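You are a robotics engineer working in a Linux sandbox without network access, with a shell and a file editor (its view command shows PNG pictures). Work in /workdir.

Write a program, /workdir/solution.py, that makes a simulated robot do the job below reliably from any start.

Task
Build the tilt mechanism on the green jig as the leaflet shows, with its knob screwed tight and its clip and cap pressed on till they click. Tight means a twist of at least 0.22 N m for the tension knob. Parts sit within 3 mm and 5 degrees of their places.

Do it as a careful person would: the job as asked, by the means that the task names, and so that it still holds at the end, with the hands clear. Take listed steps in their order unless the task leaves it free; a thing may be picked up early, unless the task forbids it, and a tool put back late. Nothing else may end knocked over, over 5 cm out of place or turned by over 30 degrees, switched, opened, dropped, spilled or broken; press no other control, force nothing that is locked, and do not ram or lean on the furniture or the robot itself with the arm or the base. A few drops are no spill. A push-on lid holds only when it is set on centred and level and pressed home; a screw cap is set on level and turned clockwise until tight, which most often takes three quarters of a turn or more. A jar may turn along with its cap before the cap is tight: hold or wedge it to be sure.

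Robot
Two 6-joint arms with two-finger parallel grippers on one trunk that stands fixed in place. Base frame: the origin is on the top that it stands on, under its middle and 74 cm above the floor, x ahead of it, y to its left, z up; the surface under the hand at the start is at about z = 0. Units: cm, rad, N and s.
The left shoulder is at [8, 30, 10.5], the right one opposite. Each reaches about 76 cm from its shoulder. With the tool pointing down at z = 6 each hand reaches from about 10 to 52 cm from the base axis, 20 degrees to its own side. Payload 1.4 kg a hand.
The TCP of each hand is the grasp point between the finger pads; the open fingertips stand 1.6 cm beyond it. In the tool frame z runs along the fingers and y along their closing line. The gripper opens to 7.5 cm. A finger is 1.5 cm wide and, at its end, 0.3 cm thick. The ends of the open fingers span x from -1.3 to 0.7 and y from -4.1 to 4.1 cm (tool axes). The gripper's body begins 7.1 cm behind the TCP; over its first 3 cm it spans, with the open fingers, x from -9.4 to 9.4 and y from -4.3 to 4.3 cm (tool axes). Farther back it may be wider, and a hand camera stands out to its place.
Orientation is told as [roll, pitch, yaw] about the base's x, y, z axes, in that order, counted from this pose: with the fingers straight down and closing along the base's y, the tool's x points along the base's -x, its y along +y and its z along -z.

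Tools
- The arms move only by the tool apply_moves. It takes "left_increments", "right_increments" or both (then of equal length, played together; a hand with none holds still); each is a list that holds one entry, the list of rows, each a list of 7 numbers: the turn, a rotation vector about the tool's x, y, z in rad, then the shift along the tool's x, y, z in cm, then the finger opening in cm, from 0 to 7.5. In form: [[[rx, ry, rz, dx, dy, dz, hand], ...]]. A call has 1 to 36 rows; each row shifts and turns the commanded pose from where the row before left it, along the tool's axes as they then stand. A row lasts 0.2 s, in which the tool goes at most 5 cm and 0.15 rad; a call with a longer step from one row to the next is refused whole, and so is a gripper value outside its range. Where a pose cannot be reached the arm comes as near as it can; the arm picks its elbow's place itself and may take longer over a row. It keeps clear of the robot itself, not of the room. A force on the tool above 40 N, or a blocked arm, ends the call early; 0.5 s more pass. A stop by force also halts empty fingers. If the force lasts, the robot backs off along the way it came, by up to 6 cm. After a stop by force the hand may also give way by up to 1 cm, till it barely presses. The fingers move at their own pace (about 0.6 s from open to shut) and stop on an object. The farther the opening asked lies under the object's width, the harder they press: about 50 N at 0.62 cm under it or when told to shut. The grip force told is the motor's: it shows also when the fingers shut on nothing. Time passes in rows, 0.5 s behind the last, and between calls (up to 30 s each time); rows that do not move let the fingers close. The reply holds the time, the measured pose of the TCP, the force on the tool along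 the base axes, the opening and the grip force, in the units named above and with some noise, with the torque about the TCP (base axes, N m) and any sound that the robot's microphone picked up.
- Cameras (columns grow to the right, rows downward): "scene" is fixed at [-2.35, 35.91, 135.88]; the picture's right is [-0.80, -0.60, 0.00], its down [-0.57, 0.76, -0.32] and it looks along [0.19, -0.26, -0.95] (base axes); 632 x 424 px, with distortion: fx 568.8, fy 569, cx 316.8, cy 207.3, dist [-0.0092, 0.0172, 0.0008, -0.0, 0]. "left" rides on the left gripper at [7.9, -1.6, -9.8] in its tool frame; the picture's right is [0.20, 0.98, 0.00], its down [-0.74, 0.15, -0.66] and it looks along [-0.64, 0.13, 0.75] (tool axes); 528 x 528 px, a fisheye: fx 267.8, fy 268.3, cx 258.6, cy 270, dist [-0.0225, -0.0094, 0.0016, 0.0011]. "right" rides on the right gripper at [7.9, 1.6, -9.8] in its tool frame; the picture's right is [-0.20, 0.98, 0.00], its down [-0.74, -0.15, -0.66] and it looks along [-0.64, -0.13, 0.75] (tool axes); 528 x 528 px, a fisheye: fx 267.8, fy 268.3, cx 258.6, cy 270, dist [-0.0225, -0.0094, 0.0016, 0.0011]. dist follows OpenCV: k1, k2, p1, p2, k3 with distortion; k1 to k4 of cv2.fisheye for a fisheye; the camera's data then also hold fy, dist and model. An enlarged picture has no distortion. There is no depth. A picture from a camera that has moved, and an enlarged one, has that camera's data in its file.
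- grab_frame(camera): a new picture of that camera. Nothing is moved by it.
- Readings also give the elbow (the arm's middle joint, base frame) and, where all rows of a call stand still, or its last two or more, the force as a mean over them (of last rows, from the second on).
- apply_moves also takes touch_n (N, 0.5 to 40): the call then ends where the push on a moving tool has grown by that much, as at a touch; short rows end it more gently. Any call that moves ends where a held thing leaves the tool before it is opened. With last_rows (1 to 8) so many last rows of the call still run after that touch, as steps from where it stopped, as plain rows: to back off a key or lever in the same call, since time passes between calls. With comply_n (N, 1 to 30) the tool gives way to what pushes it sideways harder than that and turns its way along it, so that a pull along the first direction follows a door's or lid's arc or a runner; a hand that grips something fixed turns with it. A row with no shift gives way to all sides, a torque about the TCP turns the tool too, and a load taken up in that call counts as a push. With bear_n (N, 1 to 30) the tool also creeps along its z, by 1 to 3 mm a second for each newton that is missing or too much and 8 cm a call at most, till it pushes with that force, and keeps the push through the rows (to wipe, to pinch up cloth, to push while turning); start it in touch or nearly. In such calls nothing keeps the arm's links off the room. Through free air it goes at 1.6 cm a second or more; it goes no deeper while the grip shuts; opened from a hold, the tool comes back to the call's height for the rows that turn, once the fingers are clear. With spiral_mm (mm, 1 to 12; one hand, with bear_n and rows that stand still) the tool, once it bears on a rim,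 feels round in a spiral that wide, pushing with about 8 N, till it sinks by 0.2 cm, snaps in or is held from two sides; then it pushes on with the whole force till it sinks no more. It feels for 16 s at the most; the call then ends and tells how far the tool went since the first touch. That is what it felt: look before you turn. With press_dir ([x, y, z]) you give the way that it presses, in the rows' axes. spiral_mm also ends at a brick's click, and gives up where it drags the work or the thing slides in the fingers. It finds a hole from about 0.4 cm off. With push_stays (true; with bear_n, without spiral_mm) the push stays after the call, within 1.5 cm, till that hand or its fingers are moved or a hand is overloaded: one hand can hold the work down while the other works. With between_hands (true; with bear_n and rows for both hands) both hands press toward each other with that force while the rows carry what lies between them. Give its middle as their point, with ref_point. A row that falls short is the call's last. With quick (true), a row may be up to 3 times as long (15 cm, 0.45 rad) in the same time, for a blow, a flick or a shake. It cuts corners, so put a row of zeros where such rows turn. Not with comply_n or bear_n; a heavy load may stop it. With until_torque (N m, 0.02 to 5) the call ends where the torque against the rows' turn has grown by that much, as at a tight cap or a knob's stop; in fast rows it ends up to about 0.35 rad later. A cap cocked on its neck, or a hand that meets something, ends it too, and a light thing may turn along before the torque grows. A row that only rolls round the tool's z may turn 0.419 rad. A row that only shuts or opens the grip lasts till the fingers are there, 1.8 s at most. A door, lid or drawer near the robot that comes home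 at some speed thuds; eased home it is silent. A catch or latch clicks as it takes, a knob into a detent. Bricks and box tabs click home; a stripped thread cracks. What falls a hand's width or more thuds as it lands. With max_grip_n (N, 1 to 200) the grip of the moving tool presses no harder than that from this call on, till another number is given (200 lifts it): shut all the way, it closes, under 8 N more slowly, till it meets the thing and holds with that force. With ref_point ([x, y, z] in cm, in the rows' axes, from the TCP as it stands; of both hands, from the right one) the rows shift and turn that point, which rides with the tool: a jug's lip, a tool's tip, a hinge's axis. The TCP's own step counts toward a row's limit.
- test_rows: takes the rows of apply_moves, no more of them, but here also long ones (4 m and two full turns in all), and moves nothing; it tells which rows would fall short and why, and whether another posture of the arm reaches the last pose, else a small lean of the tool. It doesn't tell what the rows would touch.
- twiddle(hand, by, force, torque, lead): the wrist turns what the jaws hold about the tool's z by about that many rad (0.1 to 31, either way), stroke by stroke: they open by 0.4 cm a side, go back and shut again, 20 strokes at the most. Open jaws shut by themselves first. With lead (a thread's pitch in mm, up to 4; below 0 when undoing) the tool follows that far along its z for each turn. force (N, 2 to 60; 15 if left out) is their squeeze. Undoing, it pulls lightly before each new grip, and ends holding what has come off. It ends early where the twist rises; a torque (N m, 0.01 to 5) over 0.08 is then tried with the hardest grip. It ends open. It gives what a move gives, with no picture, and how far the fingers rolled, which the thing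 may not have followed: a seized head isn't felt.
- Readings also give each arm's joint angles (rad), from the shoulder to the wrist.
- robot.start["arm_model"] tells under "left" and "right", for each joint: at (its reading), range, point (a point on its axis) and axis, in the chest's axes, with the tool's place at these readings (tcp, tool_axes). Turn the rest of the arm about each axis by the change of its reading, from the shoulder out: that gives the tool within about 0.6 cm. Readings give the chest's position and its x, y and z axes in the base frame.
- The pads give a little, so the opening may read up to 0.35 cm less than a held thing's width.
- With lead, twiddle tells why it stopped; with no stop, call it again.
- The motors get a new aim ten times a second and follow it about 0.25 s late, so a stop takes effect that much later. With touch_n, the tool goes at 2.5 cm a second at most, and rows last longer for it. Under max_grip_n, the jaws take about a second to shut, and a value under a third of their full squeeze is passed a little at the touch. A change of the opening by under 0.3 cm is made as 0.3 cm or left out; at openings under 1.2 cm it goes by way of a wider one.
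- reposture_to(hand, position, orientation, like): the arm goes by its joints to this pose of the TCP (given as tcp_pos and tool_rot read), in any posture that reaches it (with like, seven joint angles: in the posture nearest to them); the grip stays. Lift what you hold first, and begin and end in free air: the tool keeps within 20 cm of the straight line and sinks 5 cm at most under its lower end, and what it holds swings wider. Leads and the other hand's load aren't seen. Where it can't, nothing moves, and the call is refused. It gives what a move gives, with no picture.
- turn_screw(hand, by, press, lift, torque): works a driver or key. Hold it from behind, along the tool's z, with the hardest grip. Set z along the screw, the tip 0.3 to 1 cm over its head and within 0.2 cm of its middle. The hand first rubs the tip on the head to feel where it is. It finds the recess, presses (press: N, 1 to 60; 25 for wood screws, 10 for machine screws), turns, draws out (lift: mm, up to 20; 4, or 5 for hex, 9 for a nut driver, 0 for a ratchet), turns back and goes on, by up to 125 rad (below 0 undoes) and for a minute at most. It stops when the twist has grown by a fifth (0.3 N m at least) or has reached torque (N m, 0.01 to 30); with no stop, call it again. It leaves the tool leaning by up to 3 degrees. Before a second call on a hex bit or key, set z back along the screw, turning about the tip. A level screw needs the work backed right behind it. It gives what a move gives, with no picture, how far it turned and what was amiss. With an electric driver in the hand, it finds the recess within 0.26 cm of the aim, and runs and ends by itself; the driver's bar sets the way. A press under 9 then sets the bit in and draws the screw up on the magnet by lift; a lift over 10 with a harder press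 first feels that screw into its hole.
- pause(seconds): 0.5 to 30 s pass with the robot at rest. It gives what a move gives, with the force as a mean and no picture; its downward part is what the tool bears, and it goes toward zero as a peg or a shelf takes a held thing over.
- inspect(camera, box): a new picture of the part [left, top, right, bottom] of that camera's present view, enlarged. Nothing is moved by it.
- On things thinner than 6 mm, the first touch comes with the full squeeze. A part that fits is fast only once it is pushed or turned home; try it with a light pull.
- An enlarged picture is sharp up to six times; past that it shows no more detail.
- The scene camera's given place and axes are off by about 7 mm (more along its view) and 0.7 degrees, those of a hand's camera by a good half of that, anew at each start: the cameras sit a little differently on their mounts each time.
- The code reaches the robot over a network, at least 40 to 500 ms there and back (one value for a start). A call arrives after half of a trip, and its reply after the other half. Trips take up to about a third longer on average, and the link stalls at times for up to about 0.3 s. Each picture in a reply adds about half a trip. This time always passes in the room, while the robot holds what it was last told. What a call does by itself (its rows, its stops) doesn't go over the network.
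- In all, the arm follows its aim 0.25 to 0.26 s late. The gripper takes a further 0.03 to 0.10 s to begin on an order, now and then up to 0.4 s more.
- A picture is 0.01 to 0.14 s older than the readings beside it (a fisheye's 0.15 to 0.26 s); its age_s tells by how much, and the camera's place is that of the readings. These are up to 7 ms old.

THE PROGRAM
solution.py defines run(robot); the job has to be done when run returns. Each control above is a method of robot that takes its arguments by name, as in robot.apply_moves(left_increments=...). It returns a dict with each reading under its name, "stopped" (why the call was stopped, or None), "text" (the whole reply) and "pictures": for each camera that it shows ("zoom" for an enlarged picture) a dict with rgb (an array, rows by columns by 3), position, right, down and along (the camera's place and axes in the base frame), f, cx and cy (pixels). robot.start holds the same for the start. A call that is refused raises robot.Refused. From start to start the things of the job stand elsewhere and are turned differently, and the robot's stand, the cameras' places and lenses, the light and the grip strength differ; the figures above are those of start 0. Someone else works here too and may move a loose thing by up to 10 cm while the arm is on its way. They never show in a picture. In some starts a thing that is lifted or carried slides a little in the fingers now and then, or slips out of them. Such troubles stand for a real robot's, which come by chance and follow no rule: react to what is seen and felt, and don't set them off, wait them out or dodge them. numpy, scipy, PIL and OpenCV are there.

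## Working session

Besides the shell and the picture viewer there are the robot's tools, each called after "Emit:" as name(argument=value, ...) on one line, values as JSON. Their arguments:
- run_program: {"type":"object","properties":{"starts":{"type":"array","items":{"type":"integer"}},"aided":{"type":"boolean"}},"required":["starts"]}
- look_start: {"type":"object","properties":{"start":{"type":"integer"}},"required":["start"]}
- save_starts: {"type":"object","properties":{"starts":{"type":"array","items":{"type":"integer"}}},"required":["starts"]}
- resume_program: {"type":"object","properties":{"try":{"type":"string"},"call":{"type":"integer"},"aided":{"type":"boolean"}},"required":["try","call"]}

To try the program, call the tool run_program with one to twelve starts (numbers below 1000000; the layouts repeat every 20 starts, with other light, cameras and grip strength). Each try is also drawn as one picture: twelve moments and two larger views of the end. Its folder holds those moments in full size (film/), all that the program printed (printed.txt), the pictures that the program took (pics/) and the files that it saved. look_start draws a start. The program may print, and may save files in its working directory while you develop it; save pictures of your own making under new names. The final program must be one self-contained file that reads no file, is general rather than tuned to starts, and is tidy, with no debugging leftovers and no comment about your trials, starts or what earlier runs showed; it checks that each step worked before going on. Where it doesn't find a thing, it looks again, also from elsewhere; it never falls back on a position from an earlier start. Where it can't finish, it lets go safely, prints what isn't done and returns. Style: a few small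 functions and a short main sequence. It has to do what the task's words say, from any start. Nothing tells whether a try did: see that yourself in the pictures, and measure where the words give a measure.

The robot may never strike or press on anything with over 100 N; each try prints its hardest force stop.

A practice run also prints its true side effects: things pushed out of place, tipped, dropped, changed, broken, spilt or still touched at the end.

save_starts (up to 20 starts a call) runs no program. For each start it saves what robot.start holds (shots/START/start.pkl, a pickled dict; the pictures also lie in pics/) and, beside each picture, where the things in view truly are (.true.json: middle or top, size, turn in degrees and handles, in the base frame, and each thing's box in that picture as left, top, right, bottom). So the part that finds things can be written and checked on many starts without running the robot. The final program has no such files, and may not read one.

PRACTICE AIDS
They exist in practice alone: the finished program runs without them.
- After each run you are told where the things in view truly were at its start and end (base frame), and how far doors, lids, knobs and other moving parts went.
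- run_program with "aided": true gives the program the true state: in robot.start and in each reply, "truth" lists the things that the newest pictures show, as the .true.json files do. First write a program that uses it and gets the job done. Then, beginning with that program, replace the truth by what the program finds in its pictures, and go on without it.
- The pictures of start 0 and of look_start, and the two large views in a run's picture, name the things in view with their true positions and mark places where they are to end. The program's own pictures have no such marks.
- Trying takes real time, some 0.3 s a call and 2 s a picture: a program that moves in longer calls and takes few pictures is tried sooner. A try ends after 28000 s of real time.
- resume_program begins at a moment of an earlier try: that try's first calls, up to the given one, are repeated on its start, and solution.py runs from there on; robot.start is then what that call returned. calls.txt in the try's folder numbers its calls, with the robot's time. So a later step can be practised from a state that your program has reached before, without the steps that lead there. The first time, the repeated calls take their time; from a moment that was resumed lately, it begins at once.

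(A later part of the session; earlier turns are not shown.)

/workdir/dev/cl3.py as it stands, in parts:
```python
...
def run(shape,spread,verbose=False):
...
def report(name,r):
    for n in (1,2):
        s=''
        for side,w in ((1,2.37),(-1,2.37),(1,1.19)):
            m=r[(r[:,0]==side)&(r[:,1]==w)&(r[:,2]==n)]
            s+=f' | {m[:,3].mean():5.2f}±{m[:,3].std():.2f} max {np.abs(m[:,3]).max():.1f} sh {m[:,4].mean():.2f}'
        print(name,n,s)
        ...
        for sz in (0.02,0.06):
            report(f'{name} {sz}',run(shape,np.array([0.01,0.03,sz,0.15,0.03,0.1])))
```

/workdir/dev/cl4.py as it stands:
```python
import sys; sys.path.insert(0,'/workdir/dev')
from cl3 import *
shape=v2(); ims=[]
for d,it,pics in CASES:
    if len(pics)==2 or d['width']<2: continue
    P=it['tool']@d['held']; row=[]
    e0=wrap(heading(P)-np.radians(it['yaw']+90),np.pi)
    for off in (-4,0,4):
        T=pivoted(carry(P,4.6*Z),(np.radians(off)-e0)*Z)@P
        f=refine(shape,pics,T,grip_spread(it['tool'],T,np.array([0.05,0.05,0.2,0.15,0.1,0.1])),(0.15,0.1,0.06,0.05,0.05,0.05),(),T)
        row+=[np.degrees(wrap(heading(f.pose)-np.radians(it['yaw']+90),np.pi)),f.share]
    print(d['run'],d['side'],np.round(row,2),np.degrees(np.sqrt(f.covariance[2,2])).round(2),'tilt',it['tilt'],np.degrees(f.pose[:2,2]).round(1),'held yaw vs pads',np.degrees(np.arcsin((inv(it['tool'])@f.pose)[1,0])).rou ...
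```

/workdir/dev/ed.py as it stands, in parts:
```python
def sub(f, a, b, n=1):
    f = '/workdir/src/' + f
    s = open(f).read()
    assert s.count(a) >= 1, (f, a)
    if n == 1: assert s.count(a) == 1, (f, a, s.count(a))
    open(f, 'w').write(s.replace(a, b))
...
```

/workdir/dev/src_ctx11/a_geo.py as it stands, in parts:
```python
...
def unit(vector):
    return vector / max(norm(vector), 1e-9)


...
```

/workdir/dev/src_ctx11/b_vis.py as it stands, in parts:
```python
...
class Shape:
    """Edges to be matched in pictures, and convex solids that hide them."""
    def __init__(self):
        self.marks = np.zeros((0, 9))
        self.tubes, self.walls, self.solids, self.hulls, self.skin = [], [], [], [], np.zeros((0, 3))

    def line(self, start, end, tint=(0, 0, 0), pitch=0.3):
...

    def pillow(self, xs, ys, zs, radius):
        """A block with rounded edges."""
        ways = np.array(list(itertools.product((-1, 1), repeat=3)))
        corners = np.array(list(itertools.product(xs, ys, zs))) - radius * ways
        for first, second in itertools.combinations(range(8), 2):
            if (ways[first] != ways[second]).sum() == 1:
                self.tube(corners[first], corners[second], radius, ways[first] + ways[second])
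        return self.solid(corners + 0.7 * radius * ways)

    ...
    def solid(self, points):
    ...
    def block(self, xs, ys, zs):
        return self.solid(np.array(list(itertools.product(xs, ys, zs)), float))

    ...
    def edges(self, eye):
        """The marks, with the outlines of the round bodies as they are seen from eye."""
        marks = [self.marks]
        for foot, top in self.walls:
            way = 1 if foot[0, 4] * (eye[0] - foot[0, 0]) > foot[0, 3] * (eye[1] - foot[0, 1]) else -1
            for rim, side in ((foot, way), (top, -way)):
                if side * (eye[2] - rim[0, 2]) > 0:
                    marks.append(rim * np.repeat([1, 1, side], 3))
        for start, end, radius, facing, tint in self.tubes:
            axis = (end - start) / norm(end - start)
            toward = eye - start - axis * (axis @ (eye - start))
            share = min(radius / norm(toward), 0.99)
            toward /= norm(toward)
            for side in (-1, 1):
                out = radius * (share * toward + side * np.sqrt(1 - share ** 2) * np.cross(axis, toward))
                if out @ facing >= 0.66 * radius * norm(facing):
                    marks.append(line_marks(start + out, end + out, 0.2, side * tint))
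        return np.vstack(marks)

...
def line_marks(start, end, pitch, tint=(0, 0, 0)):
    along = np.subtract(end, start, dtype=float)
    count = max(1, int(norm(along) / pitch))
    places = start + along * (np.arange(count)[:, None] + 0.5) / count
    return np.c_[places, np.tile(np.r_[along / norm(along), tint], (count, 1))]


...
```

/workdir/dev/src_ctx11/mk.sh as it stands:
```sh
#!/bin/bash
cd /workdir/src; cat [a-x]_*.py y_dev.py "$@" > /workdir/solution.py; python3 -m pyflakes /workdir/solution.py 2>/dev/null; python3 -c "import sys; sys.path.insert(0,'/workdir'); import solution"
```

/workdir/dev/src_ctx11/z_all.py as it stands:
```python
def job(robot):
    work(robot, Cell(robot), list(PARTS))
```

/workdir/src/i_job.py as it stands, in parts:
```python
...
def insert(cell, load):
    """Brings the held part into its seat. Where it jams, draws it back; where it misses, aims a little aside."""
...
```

```bash
cd /workdir/src; PYTHONPATH=/workdir/dev python3 - <<'E'
from ed import *
sub('b_vis.py','''        self.tubes, self.walls, self.solids, self.hulls, self.skin = [], [], [], [], np.zeros((0, 3))
''','''        self.tubes, self.walls, self.faces, self.solids, self.hulls, self.skin = [], [], [], [], [], np.zeros((0, 3))
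''')
sub('b_vis.py','''    def pillow(self, xs, ys, zs, radius):''','''    def face(self, corners, normal, pitch=0.15):
        """A chain of edges around a flat face; they count only while the face isn't seen at a grazing angle."""
        self.faces.append((np.vstack([line_marks(start, end, pitch) for start, end in zip(corners, corners[1:])]), normal))
        return self

    def pillow(self, xs, ys, zs, radius):''')
sub('b_vis.py','''        marks = [self.marks]
''','''        marks = [self.marks] + [rim for rim, normal in self.faces if normal @ unit(eye - rim[0, :3]) > 0.25]
''')
E
./mk.sh z_all.py; cd ..; cat >> dev/cl3.py <<'E'
def v3(p=(0.33,1.2,0.31,0.62,0.5,3.054,4.42,5.6,0.6,1.2,0.14),pitch=0.15,cross=True,top=False):
    t,w,g,c,ch,zb,zh,zt,hx,hy,r=p
    clip=Shape().pillow((-hx,hx),(-hy,hy),(zh,zt),r).block((-t,t),(-w,w),(zb,zh+0.1))
    half=np.array([(w,zh),(w,0),(c,0),(g,ch),(g,zb)])
    rim=np.vstack([half,half[::-1]*(-1,1)])
    for way in (-1,1):
        clip.solid(np.array([(x,way*y,z) for x in (-t,t) for y,z in half]))
        clip.face(np.c_[np.full(len(rim),way*t),rim],way*X,pitch)
        clip.face([(-t,way*w,zh),(-t,way*w,0),(t,way*w,0),(t,way*w,zh)],way*Y,pitch)
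        if cross: clip.face([(way*t,-w,zb),(way*t,w,zb)],way*X,pitch)
    return clip
E
cat > dev/cl5.py <<'E'
import sys; sys.path.insert(0,'/workdir/dev')
from cl3 import *
for name,shape in (('v3',v3()),('v3 nocross',v3(cross=False)),('v3 .1',v3(pitch=0.1))):
    for sz in (0.02,0.06):
        report(f'{name} {sz}',run(shape,np.array([0.01,0.03,sz,0.15,0.03,0.1])))
E
python3 dev/cl5.py; sed -i 's/shape=v2()/shape=v3()/' dev/cl4.py; python3 dev/cl4.py
```

```text
v3 0.02 1  |  1.40±1.90 max 3.5 sh 0.89 | -1.71±1.07 max 4.0 sh 0.88 | -0.06±0.32 max 0.6 sh 0.64
v3 0.02 2  |  1.19±1.69 max 3.4 sh 0.81 | -1.50±0.86 max 3.6 sh 0.88 | -0.10±0.21 max 0.3 sh 0.58
v3 0.06 1  |  1.48±1.83 max 3.5 sh 0.90 | -1.78±1.11 max 4.2 sh 0.88 | -0.13±0.27 max 0.6 sh 0.63
v3 0.06 2  |  1.08±1.53 max 3.3 sh 0.82 | -1.55±0.97 max 3.8 sh 0.88 | -0.14±0.29 max 0.3 sh 0.58
v3 nocross 0.02 1  |  1.37±1.88 max 3.5 sh 0.90 | -1.73±1.09 max 4.1 sh 0.90 | -0.06±0.32 max 0.6 sh 0.64
v3 nocross 0.02 2  |  1.22±1.69 max 3.5 sh 0.83 | -1.52±0.90 max 3.8 sh 0.90 | -0.10±0.21 max 0.3 sh 0.58
v3 nocross 0.06 1  |  1.36±1.78 max 3.4 sh 0.90 | -1.81±1.12 max 4.4 sh 0.90 | -0.13±0.27 max 0.6 sh 0.63
v3 nocross 0.06 2  |  1.16±1.56 max 3.3 sh 0.83 | -1.59±0.99 max 4.0 sh 0.90 | -0.14±0.29 max 0.3 sh 0.58
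v3 .1 0.02 1  |  1.43±1.90 max 3.6 sh 0.90 | -1.73±1.10 max 4.1 sh 0.88 | -0.08±0.31 max 0.6 sh 0.63
v3 .1 0.02 2  |  1.18±1.67 max 3.4 sh 0.82 | -1.47±0.87 max 3.6 sh 0.89 | -0.08±0.28 max 0.3 sh 0.56
v3 .1 0.06 1  |  1.53±1.87 max 3.6 sh 0.90 | -1.81±1.15 max 4.3 sh 0.88 | -0.16±0.25 max 0.6 sh 0.63
v3 .1 0.06 2  |  1.08±1.48 max 3.2 sh 0.81 | -1.46±0.95 max 3.7 sh 0.89 | -0.03±0.45 max 0.6 sh 0.57
030_start160 -1 [-1.17  0.89 -0.84  0.89 -0.58  0.89] 1.02 tilt 1 [-0.4  1.4] held yaw vs pads -0.8
030_start161 1 [0.69 0.94 1.03 0.94 1.98 0.94] 1.49 tilt 1 [0.7 1.8] held yaw vs pads -0.7
030_start162 1 [-0.03  0.83  1.34  0.83  1.44  0.85] 0.87 tilt 0 [0.1 0.8] held yaw vs pads -0.1
030_start173 -1 [-2.14  0.84 -0.5   0.91  0.    0.89] 1.21 tilt 0 [-0.1  0.9] held yaw vs pads 1.6
030_start174 -1 [-3.63  0.89 -0.08  0.92  1.42  0.86] 1.6 tilt 0 [-0.2  0.1] held yaw vs pads 1.0
030_start175 -1 [-1.34  0.86 -0.97  0.87 -0.66  0.87] 1.06 tilt 1 [-0.3  0.7] held yaw vs pads 0.5
030_start177 -1 [-3.81  0.91 -0.92  0.91 -0.2   0.9 ] 1.42 tilt 1 [0.3 1.1] held yaw vs pads 0.4
031_start163 1 [-1.08  0.87  0.61  0.93  1.84  0.94] 1.53 tilt 2 [-1.4 -1.4] held yaw vs pads 2.6
031_start164 -1 [-2.81  0.94 -2.27  0.95 -1.85  0.94] 1.06 tilt 1 [-0.  -0.2] held yaw vs pads 1.4
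031_start165 1 [0.37 0.89 0.51 0.89 3.29 0.91] 1.2 tilt 1 [-1.8  1.1] held yaw vs pads 1.8
031_start166 -1 [-1.94  0.87  0.09  0.75  0.62  0.74] 1.35 tilt 1 [ 0.2 -0.4] held yaw vs pads 1.9
031_start167 -1 [-2.85  0.9  -0.99  0.89 -0.8   0.88] 0.96 tilt 1 [-0.  -0.4] held yaw vs pads 1.4
031_start168 1 [0.81 0.86 1.31 0.83 3.81 0.89] 1.44 tilt 0 [-0.7 -0.1] held yaw vs pads 2.4
031_start169 1 [1.46 0.86 1.65 0.9  1.82 0.89] 1.08 tilt 1 [-0.  0.] held yaw vs pads -1.4
031_start170 -1 [-2.29  0.88  0.05  0.91  0.64  0.87] 1.37 tilt 1 [0.3 0.7] held yaw vs pads 1.2
031_start176 1 [0.15 0.88 0.35 0.87 2.86 0.94] 1.49 tilt 1 [-1.   1.8] held yaw vs pads 2.0
031_start178 -1 [-3.03  0.8  -2.66  0.78 -2.11  0.8 ] 1.12 tilt 1 [-0.3 -0.9] held yaw vs pads 0.5
031_start179 -1 [-0.79  0.94 -0.5   0.96  0.16  0.92] 0.96 tilt 2 [-0.  -1.2] held yaw vs pads 2.3
032_start187 -1 [-1.48  0.88 -0.64  0.89 -0.46  0.88] 0.94 tilt 0 [-0.2  0.2] held yaw vs pads 2.1
032_start190 -1 [-2.88  0.89 -0.99  0.91 -0.53  0.91] 1.26 tilt 1 [-1.7 -0.5] held yaw vs pads -0.6
032_start193 -1 [-2.17  0.81 -0.43  0.81  0.39  0.83] 1.32 tilt 1 [-0.2  1. ] held yaw vs pads 2.3
034_start194 -1 [-2.46  0.87 -1.33  0.86 -0.21  0.84] 1.41 tilt 0 [ 1.1 -0.4] held yaw vs pads 1.1
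034_start195 -1 [-3.78  0.86 -3.12  0.87 -2.17  0.86] 1.18 tilt 0 [0.7 0.2] held yaw vs pads 0.1
034_start196 1 [0.68 0.89 2.78 0.94 3.51 0.95] 1.36 tilt 1 [-0.9  0.6] held yaw vs pads 1.7
034_start197 -1 [-3.43  0.93 -0.42  0.86  0.79  0.87] 1.44 tilt 0 [-0.4  0.7] held yaw vs pads 1.7
034_start198 -1 [-2.4   0.91 -1.89  0.93 -1.22  0.87] 0.95 tilt 0 [ 0.3 -0.2] held yaw vs pads 1.2
034_start199 -1 [-1.5   0.92 -0.31  0.86  0.02  0.85] 1.1 tilt 1 [ 0.1 -1. ] held yaw vs pads 0.0
034_start200 -1 [-2.07  0.96 -0.78  0.86 -0.57  0.91] 0.94 tilt 1 [-0.3 -1. ] held yaw vs pads 1.9
034_start205 1 [0.17 0.9  0.33 0.9  2.33 0.96] 1.23 tilt 1 [-1.7  1.6] held yaw vs pads 1.3
```

```bash
cd /workdir/src; wc -l *.py; cat b_vis.py
```

```text
   103 a_geo.py
   348 b_vis.py
   278 c_models.py
   235 d_arm.py
   160 e_find.py
   226 f_plan.py
    15 final.py
   252 g_cell.py
   233 h_hand.py
   258 i_job.py
   129 y_dev.py
     2 z_all.py
     7 z_drop.py
     5 z_late.py
    18 z_probe.py
     9 z_res.py
     4 z_survey.py
  2282 total
# ---------------------------------------------------------------- shapes

class Shape:
    """Edges to be matched in pictures, and convex solids that hide them."""

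    def __init__(self):
        self.marks = np.zeros((0, 9))
        self.tubes, self.walls, self.faces, self.solids, self.hulls, self.skin = [], [], [], [], [], np.zeros((0, 3))

    def line(self, start, end, tint=(0, 0, 0), pitch=0.3):
        """A straight edge. tint is the colour step from its right to its left, seen from above."""
        self.marks = np.vstack([self.marks, line_marks(start, end, pitch, tint)])
        return self

    def loop(self, points, tint=(0, 0, 0), pitch=0.3):
        for start, end in zip(points, np.roll(points, -1, axis=0)):
            self.line(start, end, tint, pitch)
        return self

    def ring(self, middle, radius, axis=Z, tint=(0, 0, 0)):
        count = int(np.clip(radius * 32, 10, 48))
        spokes = circle(axis, count)
        marks = np.c_[middle + radius * spokes, np.cross(axis, spokes), np.tile(tint, (count, 1))]
        self.marks = np.vstack([self.marks, marks])
        return self

    def tube(self, start, end, radius, facing=np.zeros(3), tint=np.zeros(3)):
        """A cylinder's side, or the quarter of it that faces this way; its outline depends on the eye."""
        self.tubes.append((start, end, radius, facing, tint))
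        return self

    def face(self, corners, normal, pitch=0.15):
        """A chain of edges around a flat face; they count only while the face isn't seen at a grazing angle."""
        self.faces.append((np.vstack([line_marks(start, end, pitch) for start, end in zip(corners, corners[1:])]), normal))
        return self

    def pillow(self, xs, ys, zs, radius):
        """A block with rounded edges."""
        ways = np.array(list(itertools.product((-1, 1), repeat=3)))
        corners = np.array(list(itertools.product(xs, ys, zs))) - radius * ways
        for first, second in itertools.combinations(range(8), 2):
            if (ways[first] != ways[second]).sum() == 1:
                self.tube(corners[first], corners[second], radius, ways[first] + ways[second])
        return self.solid(corners + 0.7 * radius * ways)

    def slab(self, outline, low, high, tint, pitch=0.5):
        """A slab of which only the outline shows; tint is the colour step into it."""
        for start, end in zip(outline, np.roll(outline, -1, axis=0)):
            self.walls.append([line_marks((*start, z), (*end, z), pitch, tint) for z in (low, high)])
        return self

    def solid(self, points):
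        hull = ConvexHull(points)
        self.solids.append(np.unique(hull.equations.round(6), axis=0))
        self.hulls.append(hull.points)
        sides = {tuple(sorted(pair)) for corners in hull.simplices for pair in itertools.combinations(corners, 2)}
        skin = np.vstack([hull.points] + [line_marks(*hull.points[list(side)], 1.0)[:, :3] for side in sorted(sides)])
        self.skin = np.vstack([self.skin, skin[np.unique(skin.round(), axis=0, return_index=True)[1]]])
        return self

    def block(self, xs, ys, zs):
        return self.solid(np.array(list(itertools.product(xs, ys, zs)), float))

    def prism(self, outline, low, high):
        """An upright convex prism with all its edges."""
        bottom, top = (np.c_[outline, np.full(len(outline), z)] for z in (low, high))
        for start, end in zip(bottom, top):
            self.line(start, end)
        return self.loop(bottom).loop(top).solid(np.vstack([bottom, top]))

    def round(self, profile, axis=Z, middle=(0, 0, 0)):
        """A convex body of revolution; profile lists (radius, height) from one end to the other."""
        stations = [(radius, middle + axis * height) for radius, height in profile]
        for radius, place in stations:
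            self.ring(place, radius, axis)
        for (radius, start), (next_radius, end) in zip(stations, stations[1:]):
            if abs(radius - next_radius) < 0.01:
                self.tube(start, end, radius)
        return self.solid(np.vstack([place + radius * circle(axis, 16) for radius, place in stations]))

    def add(self, other, place):
        """Takes in the solids of another shape that stands at this pose."""
        self.solids += [faces @ inv(place) for faces in other.solids]
        self.skin = np.vstack([self.skin, carry(place, other.skin)])
        return self

    def edges(self, eye):
        """The marks, with the outlines of the round bodies as they are seen from eye."""
        marks = [self.marks] + [rim for rim, normal in self.faces if normal @ unit(eye - rim[0, :3]) > 0.25]
        for foot, top in self.walls:
            way = 1 if foot[0, 4] * (eye[0] - foot[0, 0]) > foot[0, 3] * (eye[1] - foot[0, 1]) else -1
            for rim, side in ((foot, way), (top, -way)):
                if side * (eye[2] - rim[0, 2]) > 0:
                    marks.append(rim * np.repeat([1, 1, side], 3))
        for start, end, radius, facing, tint in self.tubes:
            axis = (end - start) / norm(end - start)
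            toward = eye - start - axis * (axis @ (eye - start))
            share = min(radius / norm(toward), 0.99)
            toward /= norm(toward)
            for side in (-1, 1):
                out = radius * (share * toward + side * np.sqrt(1 - share ** 2) * np.cross(axis, toward))
                if out @ facing >= 0.66 * radius * norm(facing):
                    marks.append(line_marks(start + out, end + out, 0.2, side * tint))
        return np.vstack(marks)

    def distance(self, points):
        """About how far these points lie outside the solids."""
        return np.min([(points @ faces[:, :3].T + faces[:, 3]).max(axis=-1) for faces in self.solids], axis=0)

    def hides(self, eye, points, margin):
        """Which points lie behind a solid that is grown by margin."""
        hidden = np.zeros(len(points), bool)
        for faces in self.solids:
            outside = points @ faces[:, :3].T + faces[:, 3] - margin
            rate = (eye - points) @ faces[:, :3].T
            rate[np.abs(rate) < 1e-9] = 1e-9
            cross = -outside / rate
            enter = np.where(rate < 0, cross, 0).max(axis=1, initial=0)
            leave = np.where(rate > 0, cross, 1).min(axis=1, initial=1)
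            hidden |= enter < leave
        return hidden


def circle(axis, count):
    first = np.cross(axis, Y if abs(axis[1]) < 0.9 else X)
    angles = (np.arange(count)[:, None] + 0.5) * 2 * np.pi / count
    return np.cos(angles) * first + np.sin(angles) * np.cross(axis, first)


def line_marks(start, end, pitch, tint=(0, 0, 0)):
    along = np.subtract(end, start, dtype=float)
    count = max(1, int(norm(along) / pitch))
    places = start + along * (np.arange(count)[:, None] + 0.5) / count
    return np.c_[places, np.tile(np.r_[along / norm(along), tint], (count, 1))]


def rectangle(x, y, half_x, half_y, z=None):
    corners = np.array([(1, -1), (1, 1), (-1, 1), (-1, -1)]) * (half_x, half_y) + (x, y)
    return corners if z is None else np.c_[corners, np.full(4, z)]


# ---------------------------------------------------------------- pictures

GAMMA = 1.6


class Picture:
    """One picture with its camera's pose, and the placed shapes that hide a part of it."""

    def __init__(self, data, camera, blockers=()):
        self.data, self.pose, self.blockers = data, camera, list(blockers)
        self.size = np.array(data["rgb"].shape[1::-1])
        self.light = cv2.GaussianBlur((data["rgb"].astype(np.float32) / 255) ** GAMMA, (0, 0), 0.8)
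        self.tone = np.log(255 * self.light ** (1 / GAMMA) + 16)

    def pixels(self, points):
        local = (np.reshape(points, (-1, 3)) - self.pose[:3, 3]) @ self.pose[:3, :3]
        return lens_pixels(self.data, local)

    def shows(self, pixels, border=3):
        inside = ((pixels > border) & (pixels < self.size - 1 - border)).all(axis=-1)
        if self.data.get("model") == "fisheye":
            inside &= norm(pixels - self.size / 2, axis=-1) < 0.535 * self.size[0] - border
        return inside

    def scale(self, point):
        """Pixels to the cm at this point."""
        ray = point - self.pose[:3, 3]
        depth = norm(ray) if self.data.get("model") == "fisheye" else ray @ self.pose[:3, 2]
        return self.data["f"] / max(depth, 1.0)

    def outline(self, shape, frame, blockers=()):
        """The shape's visible marks, their pixels and their normals in the picture."""
        eye = carry(inv(frame), self.pose[:3, 3])
        marks = shape.edges(eye)
        marks = marks[~shape.hides(eye, marks[:, :3], -0.045)]
        points = carry(frame, marks[:, :3])
        pixels = self.pixels(points)
        along = self.pixels(points + 0.02 * marks[:, 3:6] @ frame[:3, :3].T) - pixels
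        length = norm(along, axis=1)
        good = self.shows(pixels) & (length > 0.005 * self.scale(frame[:3, 3]))
        for other, place in self.blockers + list(blockers):
            back = inv(place)
            good &= ~other.hides(carry(back, self.pose[:3, 3]), carry(back, points), 0.03)
        normals = np.c_[along[:, 1], -along[:, 0]] / np.maximum(length, 1e-9)[:, None]
        return marks[good], pixels[good], normals[good]

    def find_edges(self, pixels, normals, tints, reach):
        """Offset and strength of the best edge within reach of each pixel, along its normal."""
        step = max(0.5, reach / 12)
        offsets = np.arange(-reach - 3 * step, reach + 3.01 * step, step)
        across = pixels[:, None] + offsets[None, :, None] * normals[:, None]
        along = np.c_[-normals[:, 1], normals[:, 0]][:, None]
        light = sum(sample(self.light, across + side * along) for side in (-2, 0, 2)) / 3
        tone = np.log(255 * light ** (1 / GAMMA) + 16)
        change, offsets = tone[:, 3:] - tone[:, :-3], (offsets[3:] + offsets[:-3]) / 2
        strength = np.where(tints.any(axis=1)[:, None], np.einsum("nsc,nc->ns", change, tints), norm(change, axis=2))
        slope = norm(light[:, 3:] - light[:, :-3], axis=2)
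        before, here, after = slope[:, :-2], slope[:, 1:-1], slope[:, 2:]
        peak = np.where((here > before) & (here >= after), np.maximum(strength[:, 1:-1], 0), 0)
        rows = np.arange(len(pixels))
        best = np.argmax(np.sqrt(peak) * np.exp(-(offsets[1:-1] / reach) ** 2), axis=1)
        before, here, after = before[rows, best], here[rows, best], after[rows, best]
        fine = np.clip(0.5 * (before - after) / np.minimum(before - 2 * here + after, -1e-6), -0.5, 0.5)
        return offsets[1:-1][best] + fine * step, peak[rows, best]


def shoot(robot, name, camera, point, radius, blockers=()):
    """A new picture of the camera that stands at this pose: the whole one, or enlarged around a point."""
    if point is None:
        return Picture(robot.grab_frame(camera=name)["pictures"][name], camera, blockers)
    lens, local = robot.start["pictures"][name], carry(inv(camera), [point])
    size = np.array(lens["rgb"].shape[1::-1])
    half = np.clip(lens["f"] * radius / norm(local), size.min() / 12, size.min() / 3)
    middle = np.clip(lens_pixels(lens, local)[0], half, size - half)
    box = np.r_[middle - half, middle + half].round().astype(int).tolist()
    return Picture(robot.inspect(camera=name, box=box)["pictures"]["zoom"], camera, blockers)


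def camera_pose(data):
    return pose(data["position"], squared([data["right"], data["down"], data["along"]]))


def lens_pixels(lens, local):
    """Pixels of points that are given in the camera's axes."""
    k = lens.get("dist", np.zeros(5))
    if lens.get("model") == "fisheye":
        radius = norm(local[:, :2], axis=1) + 1e-9
        angle = np.arctan2(radius, local[:, 2])
        stretch = angle * np.polyval([k[3], k[2], k[1], k[0], 1], np.minimum(angle, 1.3) ** 2) / radius
        plane = local[:, :2] * stretch[:, None]
    else:
        plane = local[:, :2] / np.maximum(local[:, 2:], 0.01)
        square = np.minimum((plane ** 2).sum(axis=1, keepdims=True), 1.0)
        plane = plane * (1 + k[0] * square + k[1] * square ** 2) + 2 * plane * (plane @ [[k[3]], [k[2]]]) \
            + square * [k[3], k[2]]
    return plane * [lens["f"], lens.get("fy", lens["f"])] + [lens["cx"], lens["cy"]]


def sample(image, pixels):
    return cv2.remap(image, pixels.astype(np.float32), None, cv2.INTER_LINEAR, borderMode=cv2.BORDER_REPLICATE)


# ---------------------------------------------------------------- fitting shapes to pictures

class Fit:
    """A fitted pose, the share of the visible marks that lie on edges, and the pose's covariance."""

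    def __init__(self, frame, share=0.0, count=0, covariance=np.eye(6)):
        self.pose, self.share, self.count, self.covariance = frame, share, count, covariance


def merit(fit):
    return fit.count * fit.share


def refine(shape, pictures, frame, spread, reaches, blockers=(), anchor=None):
    """Moves the shape's edges onto the pictures' edges; spread is the pose's uncertainty about anchor."""
    anchor = frame if anchor is None else anchor
    spread = np.asarray(spread, float)
    prior = np.diag(spread ** -2.0) if spread.ndim == 1 else inv(spread)
    for reach in reaches:
        matches = []
        for picture in pictures:
            marks, pixels, normals = picture.outline(shape, frame, blockers)
            if len(marks):
                window = max(2.0, reach * picture.scale(frame[:3, 3]))
                offsets, strength = picture.find_edges(pixels, normals, marks[:, 6:], window)
                weight = np.clip((strength - 0.015) / 0.06, 0, 1)
                matches.append((picture, marks[:, :3], pixels + offsets[:, None] * normals, normals, weight, window))
        if not matches:
            return Fit(frame)
        for _ in range(3):
            normal, pull, hits = prior.copy(), -prior @ gap(anchor, frame), []
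            for picture, points, targets, normals, weight, window in matches:
                def misses(step):
                    return ((picture.pixels(carry(nudged(frame, step), points)) - targets) * normals).sum(axis=1)
                miss = misses(np.zeros(6))
                slopes = np.array([(misses(step) - miss) / 1e-4 for step in 1e-4 * np.eye(6)]).T
                slack = max(0.6, 0.3 * window)
                trust = weight / (1 + (miss / slack) ** 2) ** 2 / (3 * slack) ** 2
                normal += slopes.T @ (slopes * trust[:, None])
                pull -= slopes.T @ (miss * trust)
                hits.append(weight * (np.abs(miss) < max(1.0, 0.025 * picture.scale(frame[:3, 3]))))
            frame = nudged(frame, np.linalg.solve(normal, pull))
    hits = np.concatenate(hits)
    return Fit(frame, hits.mean(), hits.sum(), inv(normal))


def slide(shape, picture, frames, reach, grain, blockers=(), keep=3):
    """Slides each pose's outline over the picture, shrunk to grain pixels a cm; the best matches, best first."""
    place = frames[0][:3, 3]
    shrink = min(1.0, grain / picture.scale(place))
    tone = cv2.resize(picture.tone, None, fx=shrink, fy=shrink, interpolation=cv2.INTER_AREA)
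    span = int(reach * picture.scale(place) * shrink) + 1
    maps = np.pad(edge_maps(tone), ((0, 0), (span + 1,) * 2, (span + 1,) * 2))
    found = []
    for frame in frames:
        marks, pixels, normals = picture.outline(shape, frame, blockers)
        if len(marks) < 10:
            continue
        votes = np.zeros((2 * span + 1,) * 2, np.float32)
        cells = np.round((pixels + 0.5) * shrink + 0.5).astype(int)
        for (column, row), way in zip(cells, way_index(normals)):
            votes += maps[way, row:row + 2 * span + 1, column:column + 2 * span + 1]
        row, column = np.unravel_index(np.argmax(votes), votes.shape)
        shift = np.array([column - span, row - span]) / shrink
        found.append((votes.max() / len(marks), frame, carry(frame, marks[:, :3].mean(axis=0)), shift))
    return [dragged(picture, *match) for _, *match in sorted(found, key=lambda item: -item[0])[:keep]]


def dragged(picture, frame, point, shift):
    """The pose moved across the line of sight so that point shifts by these pixels."""
    ray = point - picture.pose[:3, 3]
    goal, move = picture.pixels(point)[0] + shift, np.zeros(3)
    for _ in range(3):
        here = picture.pixels(point + move)[0]
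        slopes = (picture.pixels(point + move + 0.01 * np.eye(3)) - here).T / 0.01
        move += np.linalg.solve(np.vstack([slopes, ray]), np.r_[goal - here, 0])
    return shifted(frame, move)


def edge_maps(tone):
    """For each of eight directions, how clearly an edge runs across it, from 0 to 1."""
    across, down = (cv2.Sobel(tone, cv2.CV_32F, *order) / 8 for order in ((1, 0), (0, 1)))
    total = np.sqrt((across ** 2 + down ** 2).sum(axis=2)) + 1e-6
    maps = []
    for angle in np.arange(8) * np.pi / 8:
        part = norm(across * np.cos(angle) + down * np.sin(angle), axis=2)
        maps.append(part / (part + 0.05) * (part / total) ** 6)
    return np.array([cv2.GaussianBlur(one, (0, 0), 0.6) for one in maps], np.float32)


def way_index(normals):
    return np.round(np.arctan2(normals[:, 1], normals[:, 0]) * 8 / np.pi).astype(int) % 8


def locate(shape, pictures, guess, spread, reach, variants=(), blockers=()):
    """Searches the first picture within reach of the guess and its variants, then fits the shape to all pictures."""
    ray = guess[:3, 3] - pictures[0].pose[:3, 3]
    depth = 0.6 * reach * ray / norm(ray)
    starts = [shifted(start, way * depth) for way in (0, -1, 1) for start in (guess, *variants)]
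    starts = [guess] + slide(shape, pictures[0], starts, reach, max(12.0, 25.0 / reach), blockers)
    reaches = [max(0.05, min(reach / 4, 1.0) * 0.65 ** step) for step in range(7)]
    return max((refine(shape, pictures, start, spread, reaches, blockers, guess) for start in starts),
               key=merit)
```

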